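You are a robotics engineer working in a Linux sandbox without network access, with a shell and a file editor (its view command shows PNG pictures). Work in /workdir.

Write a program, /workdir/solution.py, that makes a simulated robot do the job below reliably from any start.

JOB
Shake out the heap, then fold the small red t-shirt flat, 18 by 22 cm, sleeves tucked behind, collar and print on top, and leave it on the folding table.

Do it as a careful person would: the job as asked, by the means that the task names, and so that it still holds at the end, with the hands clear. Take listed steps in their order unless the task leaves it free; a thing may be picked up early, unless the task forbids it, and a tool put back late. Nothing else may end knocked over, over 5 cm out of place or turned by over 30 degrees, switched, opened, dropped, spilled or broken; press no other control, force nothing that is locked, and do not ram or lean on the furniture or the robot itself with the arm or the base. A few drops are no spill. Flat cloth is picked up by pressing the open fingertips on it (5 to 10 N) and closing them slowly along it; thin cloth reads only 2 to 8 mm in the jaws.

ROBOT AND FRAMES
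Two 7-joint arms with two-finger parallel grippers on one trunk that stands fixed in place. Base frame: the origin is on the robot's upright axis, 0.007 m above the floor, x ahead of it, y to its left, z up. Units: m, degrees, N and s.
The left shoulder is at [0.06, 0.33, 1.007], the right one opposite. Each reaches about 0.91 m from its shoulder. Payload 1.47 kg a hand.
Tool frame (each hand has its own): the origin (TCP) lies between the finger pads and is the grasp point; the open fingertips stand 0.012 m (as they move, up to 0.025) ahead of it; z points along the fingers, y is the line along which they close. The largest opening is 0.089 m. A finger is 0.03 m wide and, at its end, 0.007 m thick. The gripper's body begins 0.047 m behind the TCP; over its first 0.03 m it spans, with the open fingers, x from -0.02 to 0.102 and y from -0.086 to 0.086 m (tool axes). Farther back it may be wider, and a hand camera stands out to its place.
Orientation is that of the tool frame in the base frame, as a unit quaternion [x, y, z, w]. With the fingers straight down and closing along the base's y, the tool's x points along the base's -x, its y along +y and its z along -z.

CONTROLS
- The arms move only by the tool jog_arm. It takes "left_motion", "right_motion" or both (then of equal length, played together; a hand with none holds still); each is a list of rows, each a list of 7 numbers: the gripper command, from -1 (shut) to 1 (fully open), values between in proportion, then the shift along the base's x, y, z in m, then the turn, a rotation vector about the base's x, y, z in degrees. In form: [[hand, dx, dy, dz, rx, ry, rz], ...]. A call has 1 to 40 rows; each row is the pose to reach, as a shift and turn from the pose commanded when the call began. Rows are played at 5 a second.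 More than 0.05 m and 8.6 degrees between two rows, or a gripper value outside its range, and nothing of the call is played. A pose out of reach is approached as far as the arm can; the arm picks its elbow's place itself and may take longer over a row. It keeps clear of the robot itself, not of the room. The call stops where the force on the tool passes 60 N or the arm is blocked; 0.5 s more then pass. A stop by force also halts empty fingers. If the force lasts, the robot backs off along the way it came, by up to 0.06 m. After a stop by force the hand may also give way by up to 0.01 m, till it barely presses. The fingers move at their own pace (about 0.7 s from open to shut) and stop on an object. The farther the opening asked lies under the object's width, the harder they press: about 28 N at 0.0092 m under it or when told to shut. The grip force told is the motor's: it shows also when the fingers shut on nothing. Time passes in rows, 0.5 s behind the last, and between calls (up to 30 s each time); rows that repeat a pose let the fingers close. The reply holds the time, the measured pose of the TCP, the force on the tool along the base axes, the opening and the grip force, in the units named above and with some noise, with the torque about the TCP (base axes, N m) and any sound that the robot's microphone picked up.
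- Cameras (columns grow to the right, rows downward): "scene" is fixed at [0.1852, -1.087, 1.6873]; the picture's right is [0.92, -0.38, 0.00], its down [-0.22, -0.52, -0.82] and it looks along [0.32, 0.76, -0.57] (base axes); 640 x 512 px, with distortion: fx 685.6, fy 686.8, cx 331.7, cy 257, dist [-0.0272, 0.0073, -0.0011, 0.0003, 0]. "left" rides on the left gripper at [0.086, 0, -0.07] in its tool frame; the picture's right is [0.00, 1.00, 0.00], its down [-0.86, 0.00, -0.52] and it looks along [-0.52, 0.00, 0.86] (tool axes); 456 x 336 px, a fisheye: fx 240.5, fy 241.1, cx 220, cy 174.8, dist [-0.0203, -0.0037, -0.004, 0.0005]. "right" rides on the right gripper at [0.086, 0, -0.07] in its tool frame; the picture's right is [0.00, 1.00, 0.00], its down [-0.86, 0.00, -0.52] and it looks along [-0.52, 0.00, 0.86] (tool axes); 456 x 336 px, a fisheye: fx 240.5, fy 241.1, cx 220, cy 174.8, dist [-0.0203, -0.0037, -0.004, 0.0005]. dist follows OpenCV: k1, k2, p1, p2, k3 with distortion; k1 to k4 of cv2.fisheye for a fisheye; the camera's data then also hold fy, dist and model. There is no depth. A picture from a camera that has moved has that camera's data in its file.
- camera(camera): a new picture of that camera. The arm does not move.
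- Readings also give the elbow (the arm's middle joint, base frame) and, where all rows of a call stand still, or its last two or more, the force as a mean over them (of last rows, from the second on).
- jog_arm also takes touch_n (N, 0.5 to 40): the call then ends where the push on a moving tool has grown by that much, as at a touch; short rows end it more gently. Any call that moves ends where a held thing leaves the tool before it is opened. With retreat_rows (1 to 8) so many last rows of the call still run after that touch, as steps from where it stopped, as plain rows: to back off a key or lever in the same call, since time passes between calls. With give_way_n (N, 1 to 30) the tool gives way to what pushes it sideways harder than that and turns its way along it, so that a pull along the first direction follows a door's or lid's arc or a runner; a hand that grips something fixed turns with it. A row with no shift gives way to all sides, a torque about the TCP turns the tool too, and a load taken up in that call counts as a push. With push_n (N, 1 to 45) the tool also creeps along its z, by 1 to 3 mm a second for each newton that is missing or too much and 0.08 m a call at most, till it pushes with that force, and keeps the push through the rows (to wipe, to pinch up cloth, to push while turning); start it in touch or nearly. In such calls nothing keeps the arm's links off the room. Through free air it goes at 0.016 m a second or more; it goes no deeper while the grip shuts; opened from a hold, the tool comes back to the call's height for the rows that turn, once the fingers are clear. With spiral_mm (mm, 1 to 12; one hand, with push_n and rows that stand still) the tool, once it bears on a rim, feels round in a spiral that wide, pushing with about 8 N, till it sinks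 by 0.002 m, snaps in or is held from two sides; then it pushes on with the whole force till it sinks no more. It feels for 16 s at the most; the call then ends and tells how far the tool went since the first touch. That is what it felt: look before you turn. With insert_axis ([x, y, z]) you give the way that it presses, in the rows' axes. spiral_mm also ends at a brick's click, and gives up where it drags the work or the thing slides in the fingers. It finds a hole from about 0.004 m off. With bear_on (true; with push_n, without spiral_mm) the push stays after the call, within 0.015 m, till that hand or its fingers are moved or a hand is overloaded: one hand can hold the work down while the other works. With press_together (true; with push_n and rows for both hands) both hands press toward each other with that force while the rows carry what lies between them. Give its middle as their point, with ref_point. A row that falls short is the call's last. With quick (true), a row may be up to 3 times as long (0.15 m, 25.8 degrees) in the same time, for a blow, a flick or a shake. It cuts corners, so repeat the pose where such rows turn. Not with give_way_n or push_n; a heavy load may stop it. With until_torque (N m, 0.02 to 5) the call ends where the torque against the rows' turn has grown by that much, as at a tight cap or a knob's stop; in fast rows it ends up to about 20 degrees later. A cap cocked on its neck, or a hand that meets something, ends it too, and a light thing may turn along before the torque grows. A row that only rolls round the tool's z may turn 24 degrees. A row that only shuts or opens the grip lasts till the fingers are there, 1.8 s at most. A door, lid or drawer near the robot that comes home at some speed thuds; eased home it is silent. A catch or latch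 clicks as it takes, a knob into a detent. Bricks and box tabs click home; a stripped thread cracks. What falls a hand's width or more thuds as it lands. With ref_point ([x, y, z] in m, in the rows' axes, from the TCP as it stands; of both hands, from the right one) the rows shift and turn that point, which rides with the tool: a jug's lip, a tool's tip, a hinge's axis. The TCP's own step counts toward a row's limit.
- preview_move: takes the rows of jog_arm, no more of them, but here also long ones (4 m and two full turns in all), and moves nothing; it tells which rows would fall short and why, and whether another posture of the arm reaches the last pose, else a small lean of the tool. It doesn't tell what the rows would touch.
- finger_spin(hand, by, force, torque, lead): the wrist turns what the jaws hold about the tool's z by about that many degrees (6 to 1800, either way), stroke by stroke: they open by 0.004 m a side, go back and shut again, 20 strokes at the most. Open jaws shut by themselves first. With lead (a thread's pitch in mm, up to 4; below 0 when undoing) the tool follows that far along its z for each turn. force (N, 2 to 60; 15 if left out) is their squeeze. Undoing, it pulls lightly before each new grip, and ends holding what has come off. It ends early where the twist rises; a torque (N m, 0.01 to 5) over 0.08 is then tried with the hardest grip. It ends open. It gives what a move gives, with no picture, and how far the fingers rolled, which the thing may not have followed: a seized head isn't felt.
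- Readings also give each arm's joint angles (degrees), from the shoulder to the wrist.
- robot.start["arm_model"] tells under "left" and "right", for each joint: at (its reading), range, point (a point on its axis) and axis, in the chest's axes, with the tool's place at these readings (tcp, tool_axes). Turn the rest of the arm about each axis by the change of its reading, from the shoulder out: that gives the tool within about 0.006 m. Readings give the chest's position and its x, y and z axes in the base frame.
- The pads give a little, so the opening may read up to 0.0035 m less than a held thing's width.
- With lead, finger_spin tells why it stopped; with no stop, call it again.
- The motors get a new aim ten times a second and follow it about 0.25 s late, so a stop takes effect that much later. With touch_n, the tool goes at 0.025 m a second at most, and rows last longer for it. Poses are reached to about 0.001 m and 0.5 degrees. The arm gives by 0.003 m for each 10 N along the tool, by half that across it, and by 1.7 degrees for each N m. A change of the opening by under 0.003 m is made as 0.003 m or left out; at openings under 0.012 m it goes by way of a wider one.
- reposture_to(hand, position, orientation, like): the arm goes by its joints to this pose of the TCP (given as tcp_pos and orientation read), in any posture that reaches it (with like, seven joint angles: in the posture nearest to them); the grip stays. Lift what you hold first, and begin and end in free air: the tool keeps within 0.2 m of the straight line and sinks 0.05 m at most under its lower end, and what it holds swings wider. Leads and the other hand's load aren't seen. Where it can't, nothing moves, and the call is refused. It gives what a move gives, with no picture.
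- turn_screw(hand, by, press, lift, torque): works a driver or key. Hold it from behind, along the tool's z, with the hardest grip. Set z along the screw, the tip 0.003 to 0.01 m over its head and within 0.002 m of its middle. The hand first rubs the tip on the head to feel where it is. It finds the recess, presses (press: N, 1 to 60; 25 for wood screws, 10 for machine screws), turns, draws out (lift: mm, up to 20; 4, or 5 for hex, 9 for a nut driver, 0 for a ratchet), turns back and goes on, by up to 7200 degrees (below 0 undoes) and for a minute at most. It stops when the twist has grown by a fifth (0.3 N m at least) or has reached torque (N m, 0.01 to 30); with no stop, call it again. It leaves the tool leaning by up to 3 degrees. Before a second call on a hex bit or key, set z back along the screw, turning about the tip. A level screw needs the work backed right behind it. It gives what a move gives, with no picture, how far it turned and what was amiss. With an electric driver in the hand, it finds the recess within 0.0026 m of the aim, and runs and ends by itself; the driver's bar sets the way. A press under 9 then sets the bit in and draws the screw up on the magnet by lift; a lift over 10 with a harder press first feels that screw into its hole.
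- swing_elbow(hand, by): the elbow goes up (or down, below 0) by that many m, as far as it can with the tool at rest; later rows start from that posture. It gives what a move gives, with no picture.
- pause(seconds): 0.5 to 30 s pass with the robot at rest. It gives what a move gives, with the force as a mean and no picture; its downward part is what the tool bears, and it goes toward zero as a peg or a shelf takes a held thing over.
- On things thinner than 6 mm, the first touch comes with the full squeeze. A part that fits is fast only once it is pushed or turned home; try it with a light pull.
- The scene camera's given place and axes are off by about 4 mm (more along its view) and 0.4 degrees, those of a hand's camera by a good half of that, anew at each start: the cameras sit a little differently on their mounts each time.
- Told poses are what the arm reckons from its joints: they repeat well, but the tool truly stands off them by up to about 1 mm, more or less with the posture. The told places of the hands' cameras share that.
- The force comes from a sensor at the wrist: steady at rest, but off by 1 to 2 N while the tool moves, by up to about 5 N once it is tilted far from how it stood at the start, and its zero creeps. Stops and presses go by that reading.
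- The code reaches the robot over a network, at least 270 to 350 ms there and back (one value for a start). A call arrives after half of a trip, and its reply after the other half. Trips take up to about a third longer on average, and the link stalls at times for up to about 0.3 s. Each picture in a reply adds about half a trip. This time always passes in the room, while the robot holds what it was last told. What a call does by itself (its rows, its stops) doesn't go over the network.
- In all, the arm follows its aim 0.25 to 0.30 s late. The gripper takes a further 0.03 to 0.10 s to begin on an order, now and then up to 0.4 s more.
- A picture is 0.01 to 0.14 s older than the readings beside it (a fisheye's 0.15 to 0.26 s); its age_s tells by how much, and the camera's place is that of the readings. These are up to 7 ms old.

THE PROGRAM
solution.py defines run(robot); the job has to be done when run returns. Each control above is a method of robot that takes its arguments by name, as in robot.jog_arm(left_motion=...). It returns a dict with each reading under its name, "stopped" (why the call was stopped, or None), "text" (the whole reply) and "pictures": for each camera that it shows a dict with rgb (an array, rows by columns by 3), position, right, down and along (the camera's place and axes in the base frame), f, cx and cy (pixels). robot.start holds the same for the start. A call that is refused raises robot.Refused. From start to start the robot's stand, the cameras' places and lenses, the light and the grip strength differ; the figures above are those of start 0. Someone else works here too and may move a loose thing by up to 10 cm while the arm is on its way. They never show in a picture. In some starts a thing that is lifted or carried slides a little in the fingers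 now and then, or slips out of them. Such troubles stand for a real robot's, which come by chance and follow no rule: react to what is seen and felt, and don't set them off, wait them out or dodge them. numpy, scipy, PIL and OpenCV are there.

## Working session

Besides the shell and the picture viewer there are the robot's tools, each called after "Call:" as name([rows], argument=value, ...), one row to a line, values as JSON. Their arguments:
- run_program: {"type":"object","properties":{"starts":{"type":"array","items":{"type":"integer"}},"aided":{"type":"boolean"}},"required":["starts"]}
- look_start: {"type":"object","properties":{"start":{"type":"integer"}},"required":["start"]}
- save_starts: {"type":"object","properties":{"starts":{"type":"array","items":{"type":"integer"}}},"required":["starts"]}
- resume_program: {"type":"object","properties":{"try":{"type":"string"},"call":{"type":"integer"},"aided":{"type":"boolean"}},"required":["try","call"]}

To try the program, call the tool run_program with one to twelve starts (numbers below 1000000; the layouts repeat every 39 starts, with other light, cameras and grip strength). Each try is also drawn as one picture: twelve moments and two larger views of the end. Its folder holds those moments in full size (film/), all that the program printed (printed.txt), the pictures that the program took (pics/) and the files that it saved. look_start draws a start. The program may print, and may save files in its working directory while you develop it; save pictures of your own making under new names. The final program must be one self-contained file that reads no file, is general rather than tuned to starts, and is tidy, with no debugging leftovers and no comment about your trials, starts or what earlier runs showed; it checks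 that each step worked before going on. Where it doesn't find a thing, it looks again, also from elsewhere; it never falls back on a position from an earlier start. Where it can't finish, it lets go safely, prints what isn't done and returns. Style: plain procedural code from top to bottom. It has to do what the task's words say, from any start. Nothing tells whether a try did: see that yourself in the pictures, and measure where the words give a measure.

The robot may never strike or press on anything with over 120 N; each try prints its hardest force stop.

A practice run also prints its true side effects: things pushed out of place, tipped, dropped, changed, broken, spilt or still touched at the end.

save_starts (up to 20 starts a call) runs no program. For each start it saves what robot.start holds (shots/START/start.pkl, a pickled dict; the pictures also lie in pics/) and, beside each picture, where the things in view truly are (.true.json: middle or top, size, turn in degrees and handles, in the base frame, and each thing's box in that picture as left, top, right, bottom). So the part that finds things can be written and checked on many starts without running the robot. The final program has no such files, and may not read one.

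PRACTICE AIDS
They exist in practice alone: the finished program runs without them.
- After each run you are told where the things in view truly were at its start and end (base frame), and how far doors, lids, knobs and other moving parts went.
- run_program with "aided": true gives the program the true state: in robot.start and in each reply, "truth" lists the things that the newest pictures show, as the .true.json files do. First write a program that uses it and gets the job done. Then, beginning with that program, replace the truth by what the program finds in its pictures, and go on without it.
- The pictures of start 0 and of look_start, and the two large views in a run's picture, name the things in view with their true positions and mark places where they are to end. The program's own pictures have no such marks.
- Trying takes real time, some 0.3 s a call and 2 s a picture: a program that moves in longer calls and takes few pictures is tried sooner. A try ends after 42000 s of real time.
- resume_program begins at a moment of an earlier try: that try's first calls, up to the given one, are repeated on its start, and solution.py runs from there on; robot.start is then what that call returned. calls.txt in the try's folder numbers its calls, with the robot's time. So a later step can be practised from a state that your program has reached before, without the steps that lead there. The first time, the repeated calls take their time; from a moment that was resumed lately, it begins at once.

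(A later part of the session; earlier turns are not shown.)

View /workdir/pics/a.png

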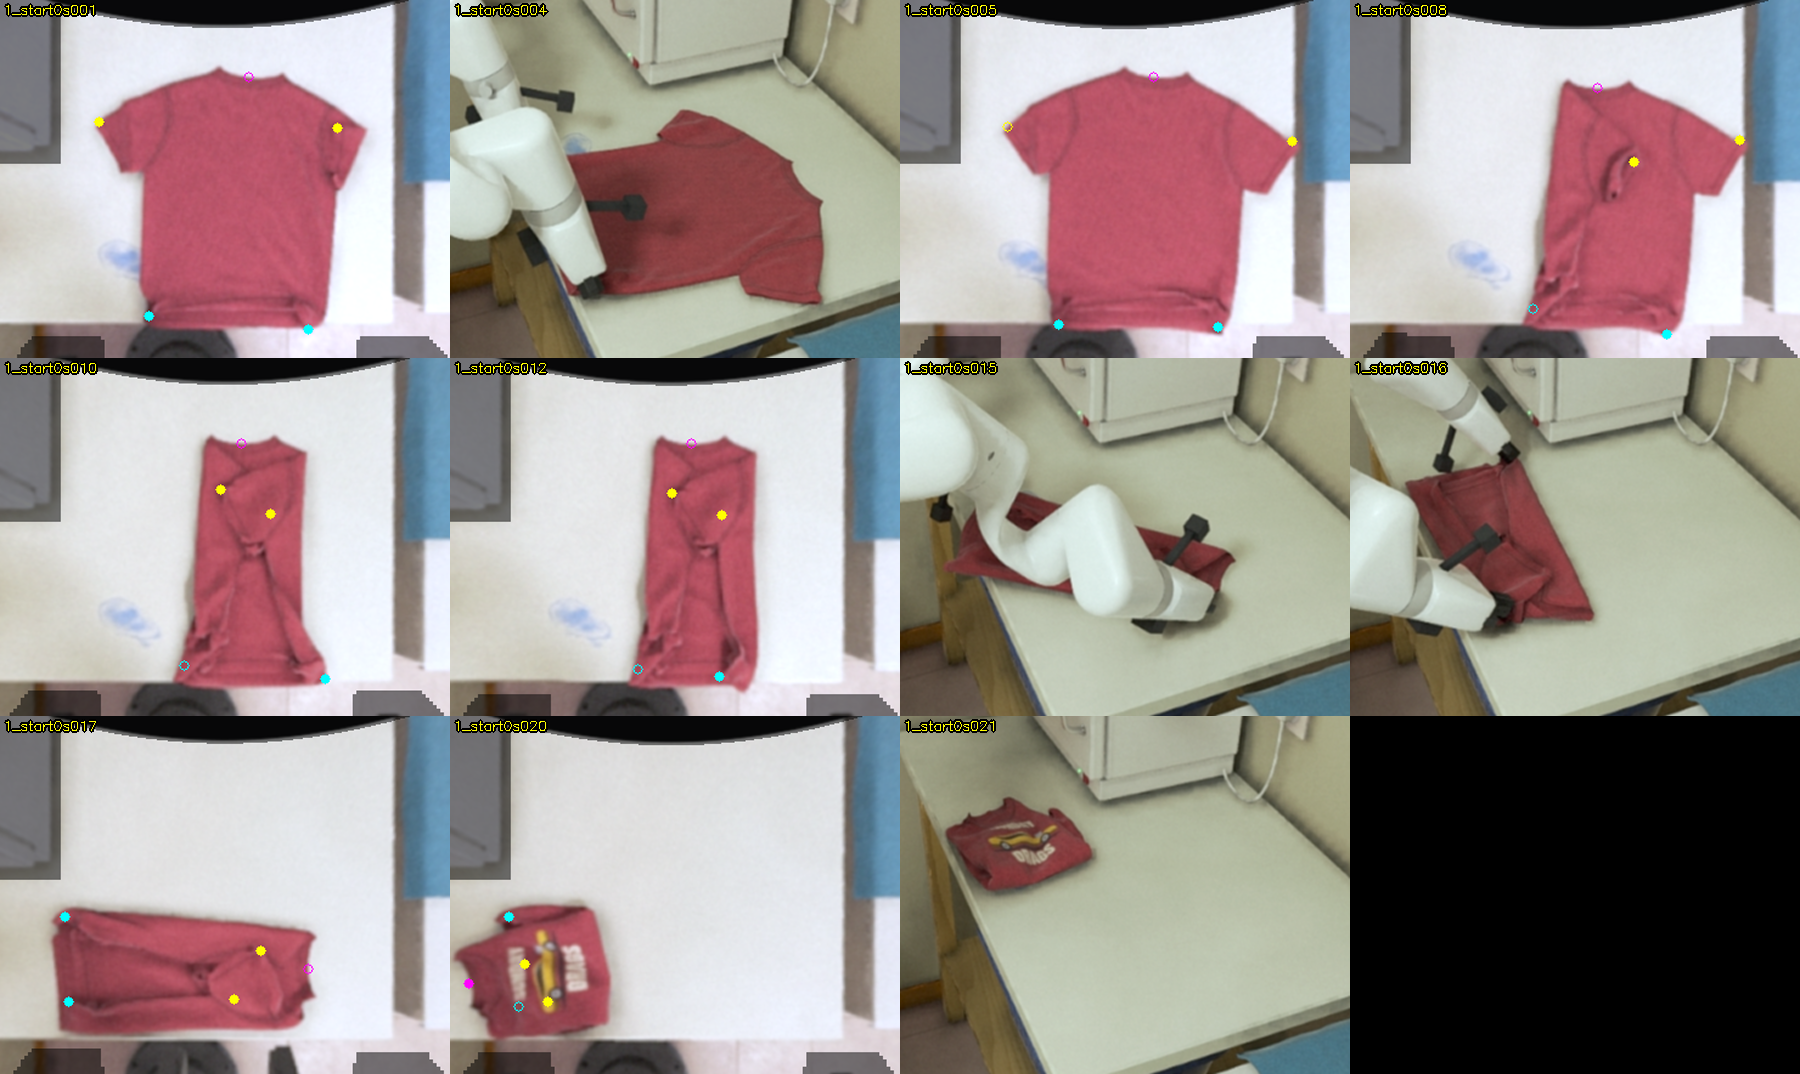

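```bash
cd /workdir/dev; ls; wc -l parts/*; cat parts/10_motion.py
```

```text
brief.py
chain.py
chain2.py
chain3.py
chain4.py
dv.py
e0.py
e1.py
e10.py
e11.py
e12.py
e13.py
e14.py
e2.py
e3.py
e4.py
e5.py
e6.py
e7.py
e8.py
e9.py
fake.py
feas.py
fres.py
fv.py
fw.py
kin.py
last.py
matplotlib_free.py
mk.py
mkset.py
mont.py
parts
parts_v1
parts_v2
seq.py
sub.py
t1.py
t10.py
t11.py
t12.py
t13.py
t14.py
t15.py
t16.py
t17.py
t18.py
t19.py
t2.py
t20.py
t21.py
t22.py
t23.py
t24.py
t25.py
t26.py
t27.py
t28.py
t29.py
t3.py
t30.py
t31.py
t32.py
t33.py
t4.py
t5.py
t6.py
t7.py
t8.py
t9.py
tops.py
tp.py
util.py
world.py
wt.sh
xdev.py
xlib.py
  347 parts/10_motion.py
  154 parts/20_vision.py
   98 parts/25_shirt.py
  154 parts/30_handling.py
  285 parts/40_shaking.py
  159 parts/50_folding.py
 1197 total
import itertools

import cv2
import numpy as np
from scipy import ndimage
from scipy.spatial import cKDTree
from scipy.spatial.transform import Rotation

HANDS = ("left", "right")
OTHER = {"left": "right", "right": "left"}
SIDE = {"left": 1.0, "right": -1.0}
UP = np.array([0.0, 0.0, 1.0])

# All work is planned in the table's frame: z up from its top, x toward the wall, y to the left.
FRONT, BACK, RIGHT, LEFT = -0.20, 0.40, -0.36, 0.64
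FURNITURE = np.array([
    [[FRONT, -1.5, -1.0], [1.0, 1.0, 0.0]],        # table and washer
    [[0.07, 0.205, 0.0], [1.0, 1.0, 0.35]],        # towel warmer
    [[0.025, 0.23, 0.13], [0.08, 0.26, 0.27]],     # its handle
    [[0.19, -1.5, 0.51], [1.0, 0.06, 1.0]],        # shelf with its load
    [[0.27, -1.5, 0.42], [1.0, 0.0, 0.52]],        # shelf brackets
    [[0.33, 0.06, 0.0], [1.0, 0.25, 0.25]],        # plug and cord
    [[0.40, -1.5, -1.0], [1.0, 1.0, 2.0]],         # back wall
    [[-2.0, 0.645, -1.0], [1.0, 1.0, 2.0]],        # side wall
    [[-0.72, 0.595, 0.05], [-0.15, 0.7, 0.44]],    # towel rail
])
WRIST_REACH = 0.632
HAND_CAMERA = np.array([0.086, 0.0, -0.07])
SHUT, WIDE = -1.0, 1.0
BRISK = {"step": 0.09, "swing": 20.0}
FASTEST = {"step": 0.149, "swing": 25.5}

rig = {}


# ---------------------------------------------------------------- geometry

def unit(v):
    v = np.asarray(v, float)
    return v / (np.linalg.norm(v, axis=-1, keepdims=True) + 1e-12)


def heading(degrees):
    return np.array([np.cos(np.radians(degrees)), np.sin(np.radians(degrees))])


def bearing(v):
    return np.degrees(np.arctan2(v[1], v[0]))


def wrap(degrees):
    return (degrees + 180) % 360 - 180


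def across(v):
    return np.array([-v[1], v[0]])


def at(xy, z):
    return np.array([xy[0], xy[1], z])


def turn(vector):
    """Rotation matrix of a rotation vector in radians."""
    return cv2.Rodrigues(np.asarray(vector, float))[0]


def turn_between(start, end):
    return cv2.Rodrigues(end @ start.T)[0].ravel()


def fingers_down(yaw, tilt=0.0):
    """Tool axes with the camera on the side `yaw` and the fingertips swung that way by `tilt`."""
    return turn(np.radians(yaw) * UP) @ turn([0, -np.radians(tilt), 0]) @ np.diag([1.0, -1.0, -1.0])


def to_table(point):
    return (np.asarray(point, float) - rig["origin"]) @ rig["axes"]


def set_frame(yaw, origin):
    """Fix the table's frame and express the arm model in it."""
    rig["yaw"], rig["axes"], rig["origin"] = yaw, turn(np.radians(yaw) * UP), np.asarray(origin, float)
    start = rig["start"]
    chest, chest_axes = np.array(start["chest position"]), np.array(start["chest axes"])
    spin = chest_axes @ rig["axes"]
    for hand in HANDS:
        model = start["arm_model"][hand]
        rig[hand] = {
            "at": np.array(model["at"]),
            "range": np.array(model["range"]),
            "point": to_table(chest + np.array(model["point"]) @ chest_axes),
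            "axis": unit(np.array(model["axis"]) @ spin),
            "tcp": to_table(chest + np.array(model["tcp"]) @ chest_axes),
            "tool": Rotation.from_matrix((np.array(model["tool_axes"]) @ spin).T).as_matrix(),
        }


# ---------------------------------------------------------------- arm model

def shoulder(hand):
    return rig[hand]["point"][0]


def arm_pose(hand, joints):
    """TCP, tool axes, joint points and joint axes at these joint angles."""
    arm = rig[hand]
    spin, shift = np.eye(3), np.zeros(3)
    points, axes = np.empty((7, 3)), np.empty((7, 3))
    for i, angle in enumerate(np.radians(joints - arm["at"])):
        points[i], axes[i] = spin @ arm["point"][i] + shift, spin @ arm["axis"][i]
        spin = spin @ turn(arm["axis"][i] * angle)
        shift = points[i] - spin @ arm["point"][i]
    return spin @ arm["tcp"] + shift, spin @ arm["tool"], points, axes


def whirl(joints):
    """Grows as the shoulder nears the posture in which it would spin round."""
    return abs(joints[2]) - 1.2 * abs(joints[1])


def follow(hand, joints, point, tool, spare=0):
    """Joint angles after a short step to a pose, or None where the arm can't take it."""
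    low, high = rig[hand]["range"].T + np.array([[1], [-1]]) * (2 + 12 * spare)
    low[2], high[2], high[3], low[5] = (-70, 70, 148, 0) if spare else (-85, 85, 158, -10)
    low, high, before = np.minimum(low, joints - 0.5), np.maximum(high, joints + 0.5), joints
    joints = joints * np.resize([0.993, 1], 7)  # the controller lets the rolling joints relax
    for _ in range(14):
        tcp, now, points, axes = arm_pose(hand, joints)
        error = np.concatenate([point - tcp, 0.3 * turn_between(now, tool)])
        if error @ error < 0.001 ** 2:
            calm = whirl(joints) < max(55 - 10 * spare, whirl(before)) and np.abs(joints - before)[:4].max() < 45
            return joints if calm and np.all((joints > low) & (joints < high)) else None
        jacobian = np.vstack([np.cross(axes, tcp - points).T, 0.3 * axes.T])
        step = np.degrees(jacobian.T @ np.linalg.solve(jacobian @ jacobian.T + 1e-4 * np.eye(6), error))
        joints = joints + step * min(1, 7 / np.abs(step).max())
    return None


def gripper_balls(tcp, tool):
    """Spheres (x, y, z, radius) that enclose a gripper's body and its camera."""
    body = np.array([[0, 0, -0.25, 0.05], [0, 0, -0.18, 0.05], [0, 0, -0.115, 0.055], [0, 0.05, -0.07, 0.032],
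                     [0, -0.05, -0.07, 0.032], [0.095, 0, -0.08, 0.025]])
    return np.column_stack([tcp + body[:, :3] @ tool.T, body[:, 3]])


def arm_balls(hand, joints):
    """Spheres that enclose an arm with its gripper."""
    tcp, tool, points, axes = arm_pose(hand, joints)
    side, root, elbow, wrist = SIDE[hand], points[0], points[3], points[4]
    upper, fore = points[2] - root, side * axes[4]
    centres = [root - 0.11 * UP, root, root - 0.07 * side * axes[1], root + 0.4 * upper - 0.04 * side * axes[1],
               root + 0.7 * upper, elbow, elbow + 0.08 * side * axes[3], wrist + 0.27 * fore + 0.04 * side * axes[3],
               wrist + 0.18 * fore, wrist + 0.09 * fore, wrist, wrist - 0.06 * side * axes[5]]
    radii = [0.06, 0.06, 0.055, 0.07, 0.055, 0.055, 0.05, 0.065, 0.045, 0.055, 0.045, 0.045]
    return np.vstack([np.column_stack([centres, radii]), gripper_balls(tcp, tool)])


def room_gap(balls):
    centres = balls[:, None, :3]
    outside = np.maximum(np.maximum(FURNITURE[:, 0] - centres, centres - FURNITURE[:, 1]), 0)
    return (np.linalg.norm(outside, axis=2) - balls[:, 3:]).min()


def arms_gap(one, two):
    return (np.linalg.norm(one[:, None, :3] - two[:, :3], axis=2) - one[:, 3:] - two[:, 3]).min()


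def wrist_span(hand, point, tool):
    """How far from its shoulder the wrist has to be for this pose."""
    back = shoulder(hand) - point + 0.247 * tool[:, 2]
    along = back @ tool[:, 2]
    return np.hypot(along, np.sqrt(max(back @ back - along ** 2, 0)) - 0.076)


def leaned(hand, point, tool):
    """The tool axes, swung away from the shoulder just as far as it takes to reach the point."""
    axis = unit(np.cross(point - shoulder(hand), UP))
    for angle in np.radians(np.arange(0, 86, 1.5)):
        swung = turn(axis * angle) @ tool
        if wrist_span(hand, point, swung) <= WRIST_REACH:
            break
    return swung


def outward(hand, point):
    return bearing(point[:2] - shoulder(hand)[:2])


def relaxed(hand, point, yaw=None):
    """Tool axes for carrying cloth: fingers down, swung out when far from the shoulder and in when near."""
    tool = fingers_down(outward(hand, point) if yaw is None else yaw)
    lean = np.interp(wrist_span(hand, point, tool), [0.15, 0.3, 0.42, 0.9], [-30, 0, 0, 70])
    return turn(np.radians(lean) * unit(np.cross(point - shoulder(hand), UP))) @ tool


# ---------------------------------------------------------------- motion

def grip_for(opening):
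    return opening / 0.0445 - 1


def note(reply):
    rig["now"] = {**rig["now"], **reply}
    return reply


def tcp_of(hand):
    return to_table(rig["now"][hand + "_tcp_pos"])


def tool_of(hand):
    return rig["axes"].T @ Rotation.from_quat(rig["now"][hand + "_orientation"]).as_matrix()


def force_of(hand):
    return np.array(rig["now"][hand + "_wrist_force"]) @ rig["axes"]


def posture():
    """Both arms as they stand: the state from which a motion is planned."""
    return {hand: {"point": tcp_of(hand), "tool": tool_of(hand), "grip": rig["grip"][hand],
                   "joints": np.array(rig["now"][hand + "_joint angles"])} for hand in HANDS}


def plan(ways, begin=None, step=0.045, swing=8.0, margin=0.012):
    """Rows along waypoints (point, tool, grip[, least rows]) per hand; None if out of reach or too tight.

    From a state marked "spare", which the arms will only roughly have, wider margins are kept."""
    state = dict(begin or posture())
    spare = state.get("spare", 0)
    balls = {hand: arm_balls(hand, state[hand]["joints"]) for hand in HANDS}
    room = {hand: min(margin + 0.006 * spare, room_gap(balls[hand]) - 0.002) for hand in ways}
    between = min(margin + 0.01 * spare, arms_gap(balls["left"], balls["right"]) - 0.002)
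    rows = []
    for goals in zip(*ways.values()):
        before, legs, count = dict(state), {}, 1
        for hand, (point, tool, grip, *least) in zip(ways, goals):
            shift = np.zeros(3) if point is None else point - before[hand]["point"]
            tool = before[hand]["tool"] if tool is None else tool
            if point is not None:
                tool = leaned(hand, point, tool)
            spin = turn_between(before[hand]["tool"], tool)
            legs[hand] = shift, spin, 0.0 if grip is None else grip - before[hand]["grip"]
            count = max(count, np.linalg.norm(shift) / step, np.degrees(np.linalg.norm(spin)) / swing, *least)
        count = int(np.ceil(count))
        for share in np.arange(1, count + 1) / count:
            for hand, (shift, spin, squeeze) in legs.items():
                point, tool = before[hand]["point"] + share * shift, turn(share * spin) @ before[hand]["tool"]
                joints = follow(hand, state[hand]["joints"], point, tool, spare)
                if joints is None:
                    rig["why"] = hand, "reach", point
                    return None
                balls[hand] = arm_balls(hand, joints)
                if room_gap(balls[hand]) < room[hand]:
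                    rig["why"] = hand, "room", point
                    return None
                state[hand] = {"point": point, "tool": tool, "joints": joints,
                               "grip": before[hand]["grip"] + share * squeeze}
            if arms_gap(balls["left"], balls["right"]) < between:
                rig["why"] = "arms", point
                return None
            rows.append({**state, "moving": tuple(ways)})
    return rows


def play(rows, **options):
    """Send planned rows, forty a call; the last reply tells whether they were stopped."""
    hands = [hand for hand in HANDS if any(hand in row["moving"] for row in rows)]
    origin = posture()
    for done in range(0, len(rows), 40):
        batch = rows[done:done + 40]
        motions = {hand + "_motion": [
            [float(np.clip(row[hand]["grip"], SHUT, WIDE)),
             *(rig["axes"] @ (row[hand]["point"] - origin[hand]["point"])).tolist(),
             *np.degrees(rig["axes"] @ turn_between(origin[hand]["tool"], row[hand]["tool"])).tolist()]
            for row in batch] for hand in hands}
        reply = note(rig["robot"].jog_arm(**motions, **options))
        origin = batch[-1]
        for hand in hands:
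            rig["grip"][hand] = origin[hand]["grip"]
        if reply["stopped"]:
            break
    return reply


def together(*steps):
    """Waypoints per hand from steps that give one waypoint for each hand."""
    return {hand: [step[hand] for step in steps] for hand in steps[0]}


def chain(stages, begin=None, **pace):
    """Rows of several plans played one after the other; None if one of them fails."""
    rows = []
    for ways in stages:
        more = plan(ways, rows[-1] if rows else begin, **pace)
        if more is None:
            return None
        rows += more
    return rows


def route(goals, begin=None, detours=0):
    """Brisk rows that take empty hands to their goals, at once or by turns: straight, over an arch or by a detour."""
    begin = begin or posture()
    for attempt in range(2 + detours):
        ways = {hand: [goal] for hand, goal in goals.items()}
        for hand in goals if attempt else ():
            middle = at((begin[hand]["point"] + goals[hand][0]) / 2, 0.34)
            if middle[0] > -0.15:
                middle[1] = min(middle[1], 0.0)
            if attempt > 1:
                middle = begin[hand]["point"] + rig["luck"].uniform([-0.25, -0.25, -0.05], [0.1, 0.2, 0.2])
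            away = middle[:2] - shoulder(hand)[:2]
            middle = at(middle[:2] + unit(away) * max(0.0, 0.3 - np.linalg.norm(away)), max(middle[2], 0.14))
            ways[hand].insert(0, (middle, relaxed(hand, middle), None))
        singly = [{hand: way} for hand, way in ways.items()]
        for stages in [[ways], singly, singly[::-1]][:2 * len(ways) - 1]:
            rows = chain(stages, begin, **BRISK)
            if rows:
                return rows
    return None


def first(options):
    return next(filter(None, options), None)


def unwind(hand, point, tool):
    """Go to a pose by the joints, ending in the arm's plain posture; tells whether that could be done."""
    plain = min((np.array([angle, 0, 0, 90, 0, 90, 0.0]) for angle in range(-150, 151, 5)),
                key=lambda joints: np.linalg.norm(arm_pose(hand, joints)[0] - point))
    goal, state = follow(hand, plain, point, tool), posture()
    if goal is None:
        return False
    other = arm_balls(OTHER[hand], state[OTHER[hand]]["joints"])
    gaps = [min(room_gap(balls), arms_gap(balls, other))
            for balls in (arm_balls(hand, joints) for joints in np.linspace(state[hand]["joints"], goal, 20))]
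    if min(gaps) < min(0.02, gaps[0] - 0.002):
        return False
    try:
        reply = rig["robot"].reposture_to(hand=hand, position=(rig["axes"] @ point + rig["origin"]).tolist(),
                                          orientation=Rotation.from_matrix(rig["axes"] @ tool).as_quat().tolist(),
                                          like=goal.tolist())
    except rig["robot"].Refused:
        return False
    return not note(reply)["stopped"]
```

```bash
cd /workdir/dev; cat parts/00* 2>/dev/null; cat parts/20_vision.py parts/25_shirt.py
```

```text
# ---------------------------------------------------------------- pictures

CELL = 0.002
MAP_X, MAP_Y = np.arange(-0.30, 0.42, CELL), np.arange(-0.48, 0.64, CELL)
MAP = np.stack(np.meshgrid(MAP_X, MAP_Y, indexing="ij"), -1)
ON_TABLE = (MAP[..., 0] > FRONT) & (MAP[..., 0] < BACK) & (MAP[..., 1] > RIGHT)
UNDER_WARMER = (MAP[..., 0] > 0.06) & (MAP[..., 1] > 0.195)
OPEN_GRIPPER = np.array([
    [[-0.019, 0.040, -0.06], [0.019, 0.060, 0.016]], [[-0.019, -0.060, -0.06], [0.019, -0.040, 0.016]],
    [[-0.021, 0.045, -0.09], [0.021, 0.092, -0.022]], [[-0.021, -0.092, -0.09], [0.021, -0.045, -0.022]],
    [[-0.04, -0.07, -0.2], [0.04, 0.07, -0.062]],
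])


def project(picture, points):
    """Pixels of base-frame points, and which of them the picture covers."""
    rays = np.asarray(points, float) - picture["position"]
    x, y, z = rays @ picture["right"], rays @ picture["down"], rays @ picture["along"]
    k = picture.get("dist", np.zeros(5))
    if picture.get("model") == "fisheye":
        radius = np.hypot(x, y) + 1e-12
        angle = np.arctan2(radius, z)
        gain = angle * np.polyval([k[3], k[2], k[1], k[0], 1], angle ** 2) / radius
        u, v, covered = x * gain, y * gain, angle < 1.02
    else:
        x, y = x / np.maximum(z, 0.01), y / np.maximum(z, 0.01)
        square = x * x + y * y
        gain = np.polyval([k[4], k[1], k[0], 1], np.minimum(square, 2))
        u = x * gain + 2 * k[2] * x * y + k[3] * (square + 2 * x * x)
        v = y * gain + k[2] * (square + 2 * y * y) + 2 * k[3] * x * y
        covered = (z > 0.01) & (square < 2)
    u, v = picture["cx"] + picture["f"] * u, picture["cy"] + picture.get("fy", picture["f"]) * v
    rows, columns = picture["rgb"].shape[:2]
    return u, v, covered & (u > 1) & (u < columns - 2) & (v > 1) & (v < rows - 2)


def sample(picture, points):
    u, v, covered = project(picture, points)
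    return cv2.remap(picture["rgb"], u.astype(np.float32), v.astype(np.float32), cv2.INTER_LINEAR), covered


def behind_boxes(eye, points, boxes):
    rays = points - eye + 1e-9
    hidden = np.zeros(points.shape[:-1], bool)
    for low, high in boxes:
        one, two = (low - eye) / rays, (high - eye) / rays
        enter, leave = np.minimum(one, two).max(-1), np.maximum(one, two).min(-1)
        hidden |= (enter < leave) & (enter < 1) & (leave > 0)
    return hidden


def hidden_cells(camera, eye):
    """Cells of the map that furniture or the robot hide from a camera."""
    coarse = MAP[1::3, 1::3]
    points = np.dstack([coarse, np.full(coarse.shape[:2], 0.004)])
    hidden = behind_boxes(eye, points, FURNITURE[[1, 3]])
    rays, state = unit(points - eye), posture()
    for hand, arm in state.items():
        tcp, tool = arm["point"], arm["tool"]
        hidden |= behind_boxes((eye - tcp) @ tool, (points - tcp) @ tool, OPEN_GRIPPER)
        for ball in arm_balls(hand, arm["joints"])[:12 if hand == camera else None]:
            offset = ball[:3] - eye
            along = rays @ offset
            hidden |= (along > 0) & (offset @ offset - along ** 2 < (ball[3] + 0.015) ** 2)
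    return cv2.resize(hidden.astype(np.float32), MAP.shape[1::-1]) > 0


def top_view(camera, picture):
    """A picture redrawn on the table's plane, with the table's colour made neutral."""
    points = np.dstack([MAP, np.full(MAP.shape[:2], 0.004)])
    rgb, seen = sample(picture, points @ rig["axes"].T + rig["origin"])
    eye = to_table(picture["position"])
    seen &= ~hidden_cells(camera, eye)
    tone = np.log(cv2.GaussianBlur(rgb.astype(np.float32), (0, 0), 0.6) + 6)
    red = tone[..., 0] - tone[..., 1]
    if (seen & ON_TABLE).sum() > 500:
        bare = seen & ON_TABLE & (red < np.percentile(red[seen & ON_TABLE], 8) + 0.15)
        tone -= np.median(tone[bare], axis=0)
    return {"rgb": rgb, "tone": tone, "seen": seen, "eye": eye}


def disc(radius):
    size = 2 * int(round(radius / CELL)) + 1
    return cv2.getStructuringElement(cv2.MORPH_ELLIPSE, (size, size))


def morph(mask, operation, radius):
    return cv2.morphologyEx(mask.astype(np.uint8), operation, disc(radius)) > 0


def cloth_cells(view):
    """Red cloth in a top view, with the print on it filled in."""
    tone, seen = view["tone"], view["seen"]
    red, yellow = tone[..., 0] - tone[..., 1], tone[..., 1] - tone[..., 2]
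    strong = seen & ON_TABLE & (red > 0.45)
    if strong.sum() < 100:
        return np.zeros_like(seen)
    cloth = seen & (red > 0.42 * np.median(red[strong])) & (ON_TABLE | (red > yellow + 0.2))
    cloth |= seen & (yellow > 0.6) & (MAP[..., 0] > FRONT + 0.012) & morph(cloth, cv2.MORPH_DILATE, 0.02)
    return ndimage.binary_fill_holes(morph(morph(cloth, cv2.MORPH_CLOSE, 0.004), cv2.MORPH_OPEN, 0.004))


def shirt_cells(view):
    """The largest patch of red cloth on the table."""
    labels, count = ndimage.label(cloth_cells(view))
    return labels == 1 + np.bincount(labels[ON_TABLE], minlength=count + 2)[1:].argmax()


def outline(mask):
    """The mask's rim in table coordinates, anticlockwise, a point every 4 mm."""
    rim = max(cv2.findContours(mask.astype(np.uint8), cv2.RETR_EXTERNAL, cv2.CHAIN_APPROX_NONE)[0], key=len)[:, 0]
    rim = ndimage.gaussian_filter1d(MAP[rim[:, 1], rim[:, 0]], 1.0, axis=0, mode="wrap")
    return evenly(rim, 0.004)


def evenly(polygon, step):
    closed = np.vstack([polygon, polygon[:1]])
    length = np.concatenate([[0], np.cumsum(np.linalg.norm(np.diff(closed, axis=0), axis=1))])
    stations = np.arange(0, length[-1], step)
    return np.column_stack([np.interp(stations, length, values) for values in closed.T])


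def corners_of(mask):
    """Convex corners of a mask: (point, inward direction, turn in degrees)."""
    rim = outline(mask)
    behind, ahead = unit(rim - np.roll(rim, 7, 0)), unit(np.roll(rim, -7, 0) - rim)
    bend = wrap(bearing(ahead.T) - bearing(behind.T))
    peaks = np.flatnonzero((bend == ndimage.maximum_filter1d(bend, 13, mode="wrap")) & (bend > 25))
    return [(rim[i], unit(ahead[i] - behind[i]), bend[i]) for i in peaks]


def cell_of(points):
    index = np.round((np.asarray(points) - MAP[0, 0]) / CELL).astype(int)
    return np.clip(index[..., 0], 0, len(MAP_X) - 1), np.clip(index[..., 1], 0, len(MAP_Y) - 1)


def local_shift(earlier, view, point):
    """How far the cloth round a point lies off its place in an earlier view, and the share that still differs."""
    mask, now = earlier["shirt"], cloth_cells(view)
    distance = np.linalg.norm(MAP - point, axis=-1)
    near = view["seen"] & earlier["seen"] & (distance < 0.06)
    if near.sum() < 500:
        return np.zeros(2), 0.0
    weight = np.exp(-(distance[near] / 0.035) ** 2)
    shifts = np.array(list(itertools.product(np.arange(-0.024, 0.025, CELL), repeat=2)))
    wrong = (mask[cell_of(MAP[near] - shifts[:, None])] != now[near]) @ weight / weight.sum()
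    best = np.argmin(wrong + np.linalg.norm(shifts, axis=1))
    return shifts[best], wrong[best]


def area_of(mask):
    return mask.sum() * CELL ** 2


# ---------------------------------------------------------------- recognising the shirt

# The shirt's cut as it lies face down: x from the hem to the collar, y to the wearer's left.
LENGTH = 0.42
WIDTH, HEIGHT = 0.18, 0.22
HALF_CUT = {"hem": (0.0, 0.155), "armpit": (0.247, 0.152), "cuff": (0.233, 0.196), "sleeve": (0.315, 0.246),
            "shoulder": (0.378, 0.15), "collar": (LENGTH, 0.048), "neck": (0.404, 0.026)}
CUT = np.vstack([np.array(list(HALF_CUT.values())) * [1, -1], list(HALF_CUT.values())[::-1]])
CUT_RIM = evenly(CUT, 0.004)
CUT_TREE = cKDTree(CUT_RIM)
PRINT_MIDDLE, PRINT_SIZE = np.array([0.287, 0.0]), np.array([0.115, 0.135])


def normals_of(rim):
    return -across(unit(np.roll(rim, -2, 0) - np.roll(rim, 2, 0)).T).T


def spun(points, degrees):
    return np.asarray(points) @ np.array([heading(degrees), heading(degrees + 90)])


def placed(lie, points):
    """Where points of the cut are on the table when the shirt lies so."""
    return lie["hem"] + lie["size"] * spun(points, lie["angle"])


def on_cut(lie, points):
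    return spun(points - lie["hem"], -lie["angle"]) / lie["size"]


def cells_within(polygon):
    corners = np.round((polygon - MAP[0, 0]) / CELL).astype(np.int32)[:, ::-1]
    return cv2.fillPoly(np.zeros(MAP.shape[:2], np.uint8), [corners], 1) > 0


def print_cells(view):
    """Cells of the shirt that show the white lettering or the yellow car."""
    green, inner = view["tone"][..., 1], morph(view["shirt"], cv2.MORPH_ERODE, 0.006) & view["seen"]
    return inner & (green > 0.45 * np.median(green[view["shirt"]]))


def likely_lies(rim, weight):
    """Placements of the cut that many stretches of a rim vote for."""
    normals, lies = normals_of(rim), []
    for angle in range(0, 360, 5):
        mine, its = np.nonzero(normals @ spun(normals_of(CUT_RIM), angle).T > 0.95)
        cells = np.round((rim[mine] - spun(CUT_RIM[its] - [0.24, 0], angle)) / 0.005).astype(int)
        low = cells.min(0)
        votes = np.zeros(cells.max(0) - low + 1, np.float32)
        np.add.at(votes, tuple((cells - low).T), weight[mine])
        votes = cv2.GaussianBlur(votes, (0, 0), 1.3)
        middle = (np.unravel_index(votes.argmax(), votes.shape) + low) * 0.005
        lies.append((votes.max(), {"hem": middle - 0.24 * heading(angle), "angle": angle, "size": 1.0}))
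    return [lie for _, lie in sorted(lies, key=lambda option: -option[0])[:36]]


def agreement(lie, rim, slack):
    """For each rim point: how well it lies on the cut's rim, how far outside that it is, and the normal there."""
    points = on_cut(lie, rim)
    nearest = CUT_TREE.query(points)[1]
    normals = normals_of(CUT_RIM)[nearest]
    offset = points - CUT_RIM[nearest]
    aligned = np.clip(((normals_of(points) * normals).sum(1) - 0.75) / 0.2, 0, 1)
    return aligned * np.exp(-(offset ** 2).sum(1) / (2 * slack ** 2)), (offset * normals).sum(1), normals


def refined(lie, rim, weight):
    """The lie shifted, turned and sized to fit the rim closely."""
    for slack in (0.012, 0.01, 0.008, 0.006, 0.006):
        match, outside, normals = agreement(lie, rim, slack)
        points = on_cut(lie, rim)
        slopes = np.column_stack([normals, (across(points.T).T * normals).sum(1), (points * normals).sum(1)])
        weighted = slopes.T * match * weight
        step = np.linalg.solve(weighted @ slopes + np.diag([0.3, 0.3, 0.02, 0.6]),
                               weighted @ outside + [0, 0, 0, 0.6 * (1 - lie["size"])])
        lie = {"hem": placed(lie, step[:2]), "angle": lie["angle"] + np.degrees(step[2]),
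               "size": float(np.clip(lie["size"] + step[3], 0.93, 1.07))}
    return lie


def recognise(view):
    """How the shirt's flat part lies: place, turn and size, which face is up, and how sure that is."""
    rim = outline(view["shirt"])
    weight = np.interp(rim[:, 0], [FRONT + 0.03, FRONT + 0.07], [0.25, 1.0])
    printed, best = print_cells(view), None
    for lie in likely_lies(rim, weight):
        lie = refined(lie, rim, weight)
        match = agreement(lie, rim, 0.007)[0]
        run = ndimage.uniform_filter1d(match, 25, mode="wrap")
        stray = view["shirt"] & ~morph(cells_within(placed(lie, CUT)), cv2.MORPH_DILATE, 0.012)
        zone = cells_within(placed(lie, PRINT_MIDDLE + 0.58 * PRINT_SIZE * [(1, 1), (-1, 1), (-1, -1), (1, -1)]))
        shown, astray = (printed & zone).sum() * CELL ** 2, (printed & ~zone).sum() * CELL ** 2
        score = 0.004 * (match * run) @ weight - 12 * stray.sum() * CELL ** 2 + 40 * shown - 20 * astray
        if best is None or score > best["score"]:
            best = {**lie, "score": score, "face_up": shown > 0.0002, "rim": rim, "match": match}
    return {**best, "sure": best["score"] > 0.28 and area_of(view["shirt"]) > 0.062}
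```

```bash
cd /workdir/dev; cat parts/30_handling.py
```

```text
# ---------------------------------------------------------------- looking and pinching

class Hindered(Exception):
    """A step could not be carried out; the shirt has to be looked at again."""


def perform(rows, what, **options):
    if not rows:
        raise Hindered("found no safe way to " + what)
    if play(rows, **options)["stopped"] and "touch_n" not in options:
        raise Hindered("was stopped trying to " + what)


def parking_poses(hand):
    toward = outward(hand, np.array([0.0, -0.1]))
    for aside, radius in itertools.product((30, 15, 0, -15), (0.32, 0.4)):
        point = at(shoulder(hand)[:2] + radius * heading(toward + SIDE[hand] * aside), 0.24)
        yield point, fingers_down(outward(hand, point)), WIDE


def lookout_poses(hand, nearest, y):
    """Poses from which the hand's camera sees the table from x = `nearest` on, past its own fingers."""
    for x, z in itertools.product(np.arange(0.0, -0.3, -0.04), (0.66, 0.62, 0.56)):
        tool = fingers_down(0, 39 - np.degrees(np.arctan2(x - nearest, z)))
        point = np.array([x, y, z]) - tool @ HAND_CAMERA
        if wrist_span(hand, point, tool) < WRIST_REACH - 0.005:
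            yield point, tool, WIDE


def photograph(camera):
    return top_view(camera, rig["robot"].camera(camera=camera)["pictures"][camera])


def view_from(nearest, y):
    """Park the far arm, raise the near one over the table and take its picture."""
    poses = {rig["far"]: list(parking_poses(rig["far"])), rig["near"]: list(lookout_poses(rig["near"], nearest, y))}
    rows = first(route(dict(zip(poses, pair))) for pair in itertools.product(*[some[:6] for some in poses.values()]))
    if rows:
        perform(rows + rows[-1:], "look at the table", quick=True)
    for hand, options in poses.items():
        if rows and abs(rig["now"][hand + "_joint angles"][2]) < 25:
            continue
        single = None if rows else first(route({hand: pose}, detours=10) for pose in options)
        if single:
            perform(single + single[-1:], "look at the table", quick=True)
        elif not any(unwind(hand, point, tool) for point, tool, _ in options) and not rows and hand == rig["near"]:
            raise Hindered("found no safe way to look at the table")
    return photograph(rig["near"])


def look():
    """The table from above with the shirt marked; a second picture fills in what the first one misses."""
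    view = view_from(FRONT - 0.03, -0.07)
    shirt = shirt_cells(view)
    cut = morph(shirt, cv2.MORPH_DILATE, 0.004) & ~view["seen"] & ~UNDER_WARMER
    if cut.sum() > 30:
        x, y = MAP[cut].mean(0)
        other = view_from(FRONT + (0.1 if x > 0.1 else -0.1), np.clip(y, -0.15, 0.12))
        view["tone"] = np.where(view["seen"][..., None], view["tone"], other["tone"])
        view["seen"] |= other["seen"]
        shirt = shirt_cells(view)
    return {**view, "shirt": shirt}


def pinch_height(tool):
    """Height of the TCP at which the shut fingertips touch the table."""
    return -0.0245 * tool[2, 2] + 0.015 * abs(tool[2, 0])


def pinch_tools(hand, spot):
    """(cost, tool axes) of the ways to set both fingertips on the table at a spot, best first."""
    options, point = [], at(spot["point"], 0.04)
    for aside, tilt in itertools.product(range(0, 360, 15), (0, 15, 30, 42, 52, 60, -20, -35)):
        yaw, askew = spot["closing"] + 90 + aside, abs(wrap(2 * aside)) / 2
        twist = abs(wrap(yaw - outward(hand, spot["point"])))
        tool = fingers_down(yaw, tilt)
        if askew > spot["leeway"] or twist > 130 or not 0.17 < wrist_span(hand, point, tool) < WRIST_REACH - 0.01:
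            continue
        balls = gripper_balls(point, tool)
        forearm = balls[0] + np.outer([0.08, 0.16], [*-heading(outward(hand, balls[0])), 0.3, 0.1])
        if room_gap(np.vstack([balls, forearm])) > 0.02:
            options.append((20 * askew / spot["leeway"] + 0.7 * abs(tilt) + 0.003 * twist ** 2, tool))
    return sorted(options, key=lambda option: option[0])


def descent(spots, tools, begin, margin):
    return plan({hand: [(at(spot["point"], 0.085), tools[hand], grip_for(spot["opening"]), 2),
                        (at(spot["point"], pinch_height(tools[hand]) + 0.016), tools[hand], None, 2)]
                 for hand, spot in spots.items()}, begin, margin=margin, **BRISK)


def approach(spots, goes_on, begin=None, tries=12):
    """Rows that bring each hand's camera over its spot, and the tool axes to pinch with.

    `goes_on` plans, from the arms' state at the pinch, what is to follow; that has to be possible too."""
    choices = itertools.product(*[pinch_tools(hand, spot) for hand, spot in spots.items()])
    choices = sorted(choices, key=lambda choice: sum(cost for cost, _ in choice))
    for choice in choices[:tries] + choices[tries::len(choices) // (2 * tries) + 1]:
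        tools = {hand: tool for hand, (_, tool) in zip(spots, choice)}
        rows = route({hand: (at(spots[hand]["point"] - 0.8 * (tool @ HAND_CAMERA)[:2], 0.125), tool, WIDE)
                      for hand, tool in tools.items()}, {**(begin or posture()), "spare": 1})
        down = rows and descent(spots, tools, rows[-1], 0.012)
        if down and goes_on(down[-1]):
            return rows, tools
    return None


def holds(hand):
    return rig["grip"][hand] == SHUT and rig["now"][hand + "_gripper_width"] > 0.0008


def check_hold(hands):
    if not all(holds(hand) for hand in hands):
        raise Hindered("lost hold of the cloth")


def come_down(view, spots, way):
    """Check the spots from close above and lower the fingertips to them."""
    if not way:
        raise Hindered("found no safe way to reach the shirt")
    rows, tools = way
    perform(rows + rows[-1:], "reach the shirt", quick=True)
    tolerance = (0.3 if area_of(view["shirt"]) < 0.06 or holds(rig["near"]) else 0.15) + 0.08 * rig["setbacks"]
    for hand, spot in spots.items():
        shift, wrong = local_shift(view, photograph(hand), spot["point"])
        if wrong > tolerance:
            raise Hindered("found the shirt moved")
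        spot["point"] = spot["point"] + shift
    perform(descent(spots, tools, posture(), 0.002), "come down on the shirt", quick=True)


def pinch(view, spots, way):
    """Press the open fingertips on the spots and close them slowly along the cloth."""
    come_down(view, spots, way)
    closing = {hand: [(None, None, None, 5), (tcp_of(hand) + 0.001 * UP, None, SHUT, 5), (None, None, SHUT)]
               for hand in spots}
    perform(plan(closing, margin=-1), "pinch the cloth", push_n=8, insert_axis=[0, 0, -1])
    check_hold(spots)


def let_go(hands, away=(0.0, 0.0)):
    """Open the fingers a little and draw them up off the cloth."""
    def leaving(shift, homeward, rise):
        ways = {}
        for hand in hands:
            point, back = tcp_of(hand), -homeward * heading(outward(hand, tcp_of(hand)))
            ways[hand] = [(point + 0.001 * UP, None, max(rig["grip"][hand], grip_for(0.028)), 2),
                          (point + at(shift + 0.3 * back, 0.25 * rise), None, None),
                          (point + at(shift + back, rise), None, None)]
        return plan(ways, margin=0.0)
    perform(first(leaving(*option) for option in ((away, 0, 0.12), ((0, 0), 0, 0.12), ((0, 0), 0.06, 0.12),
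                                                  ((0, 0), 0.03, 0.05), ((0, 0), 0, 0))), "let go")
```

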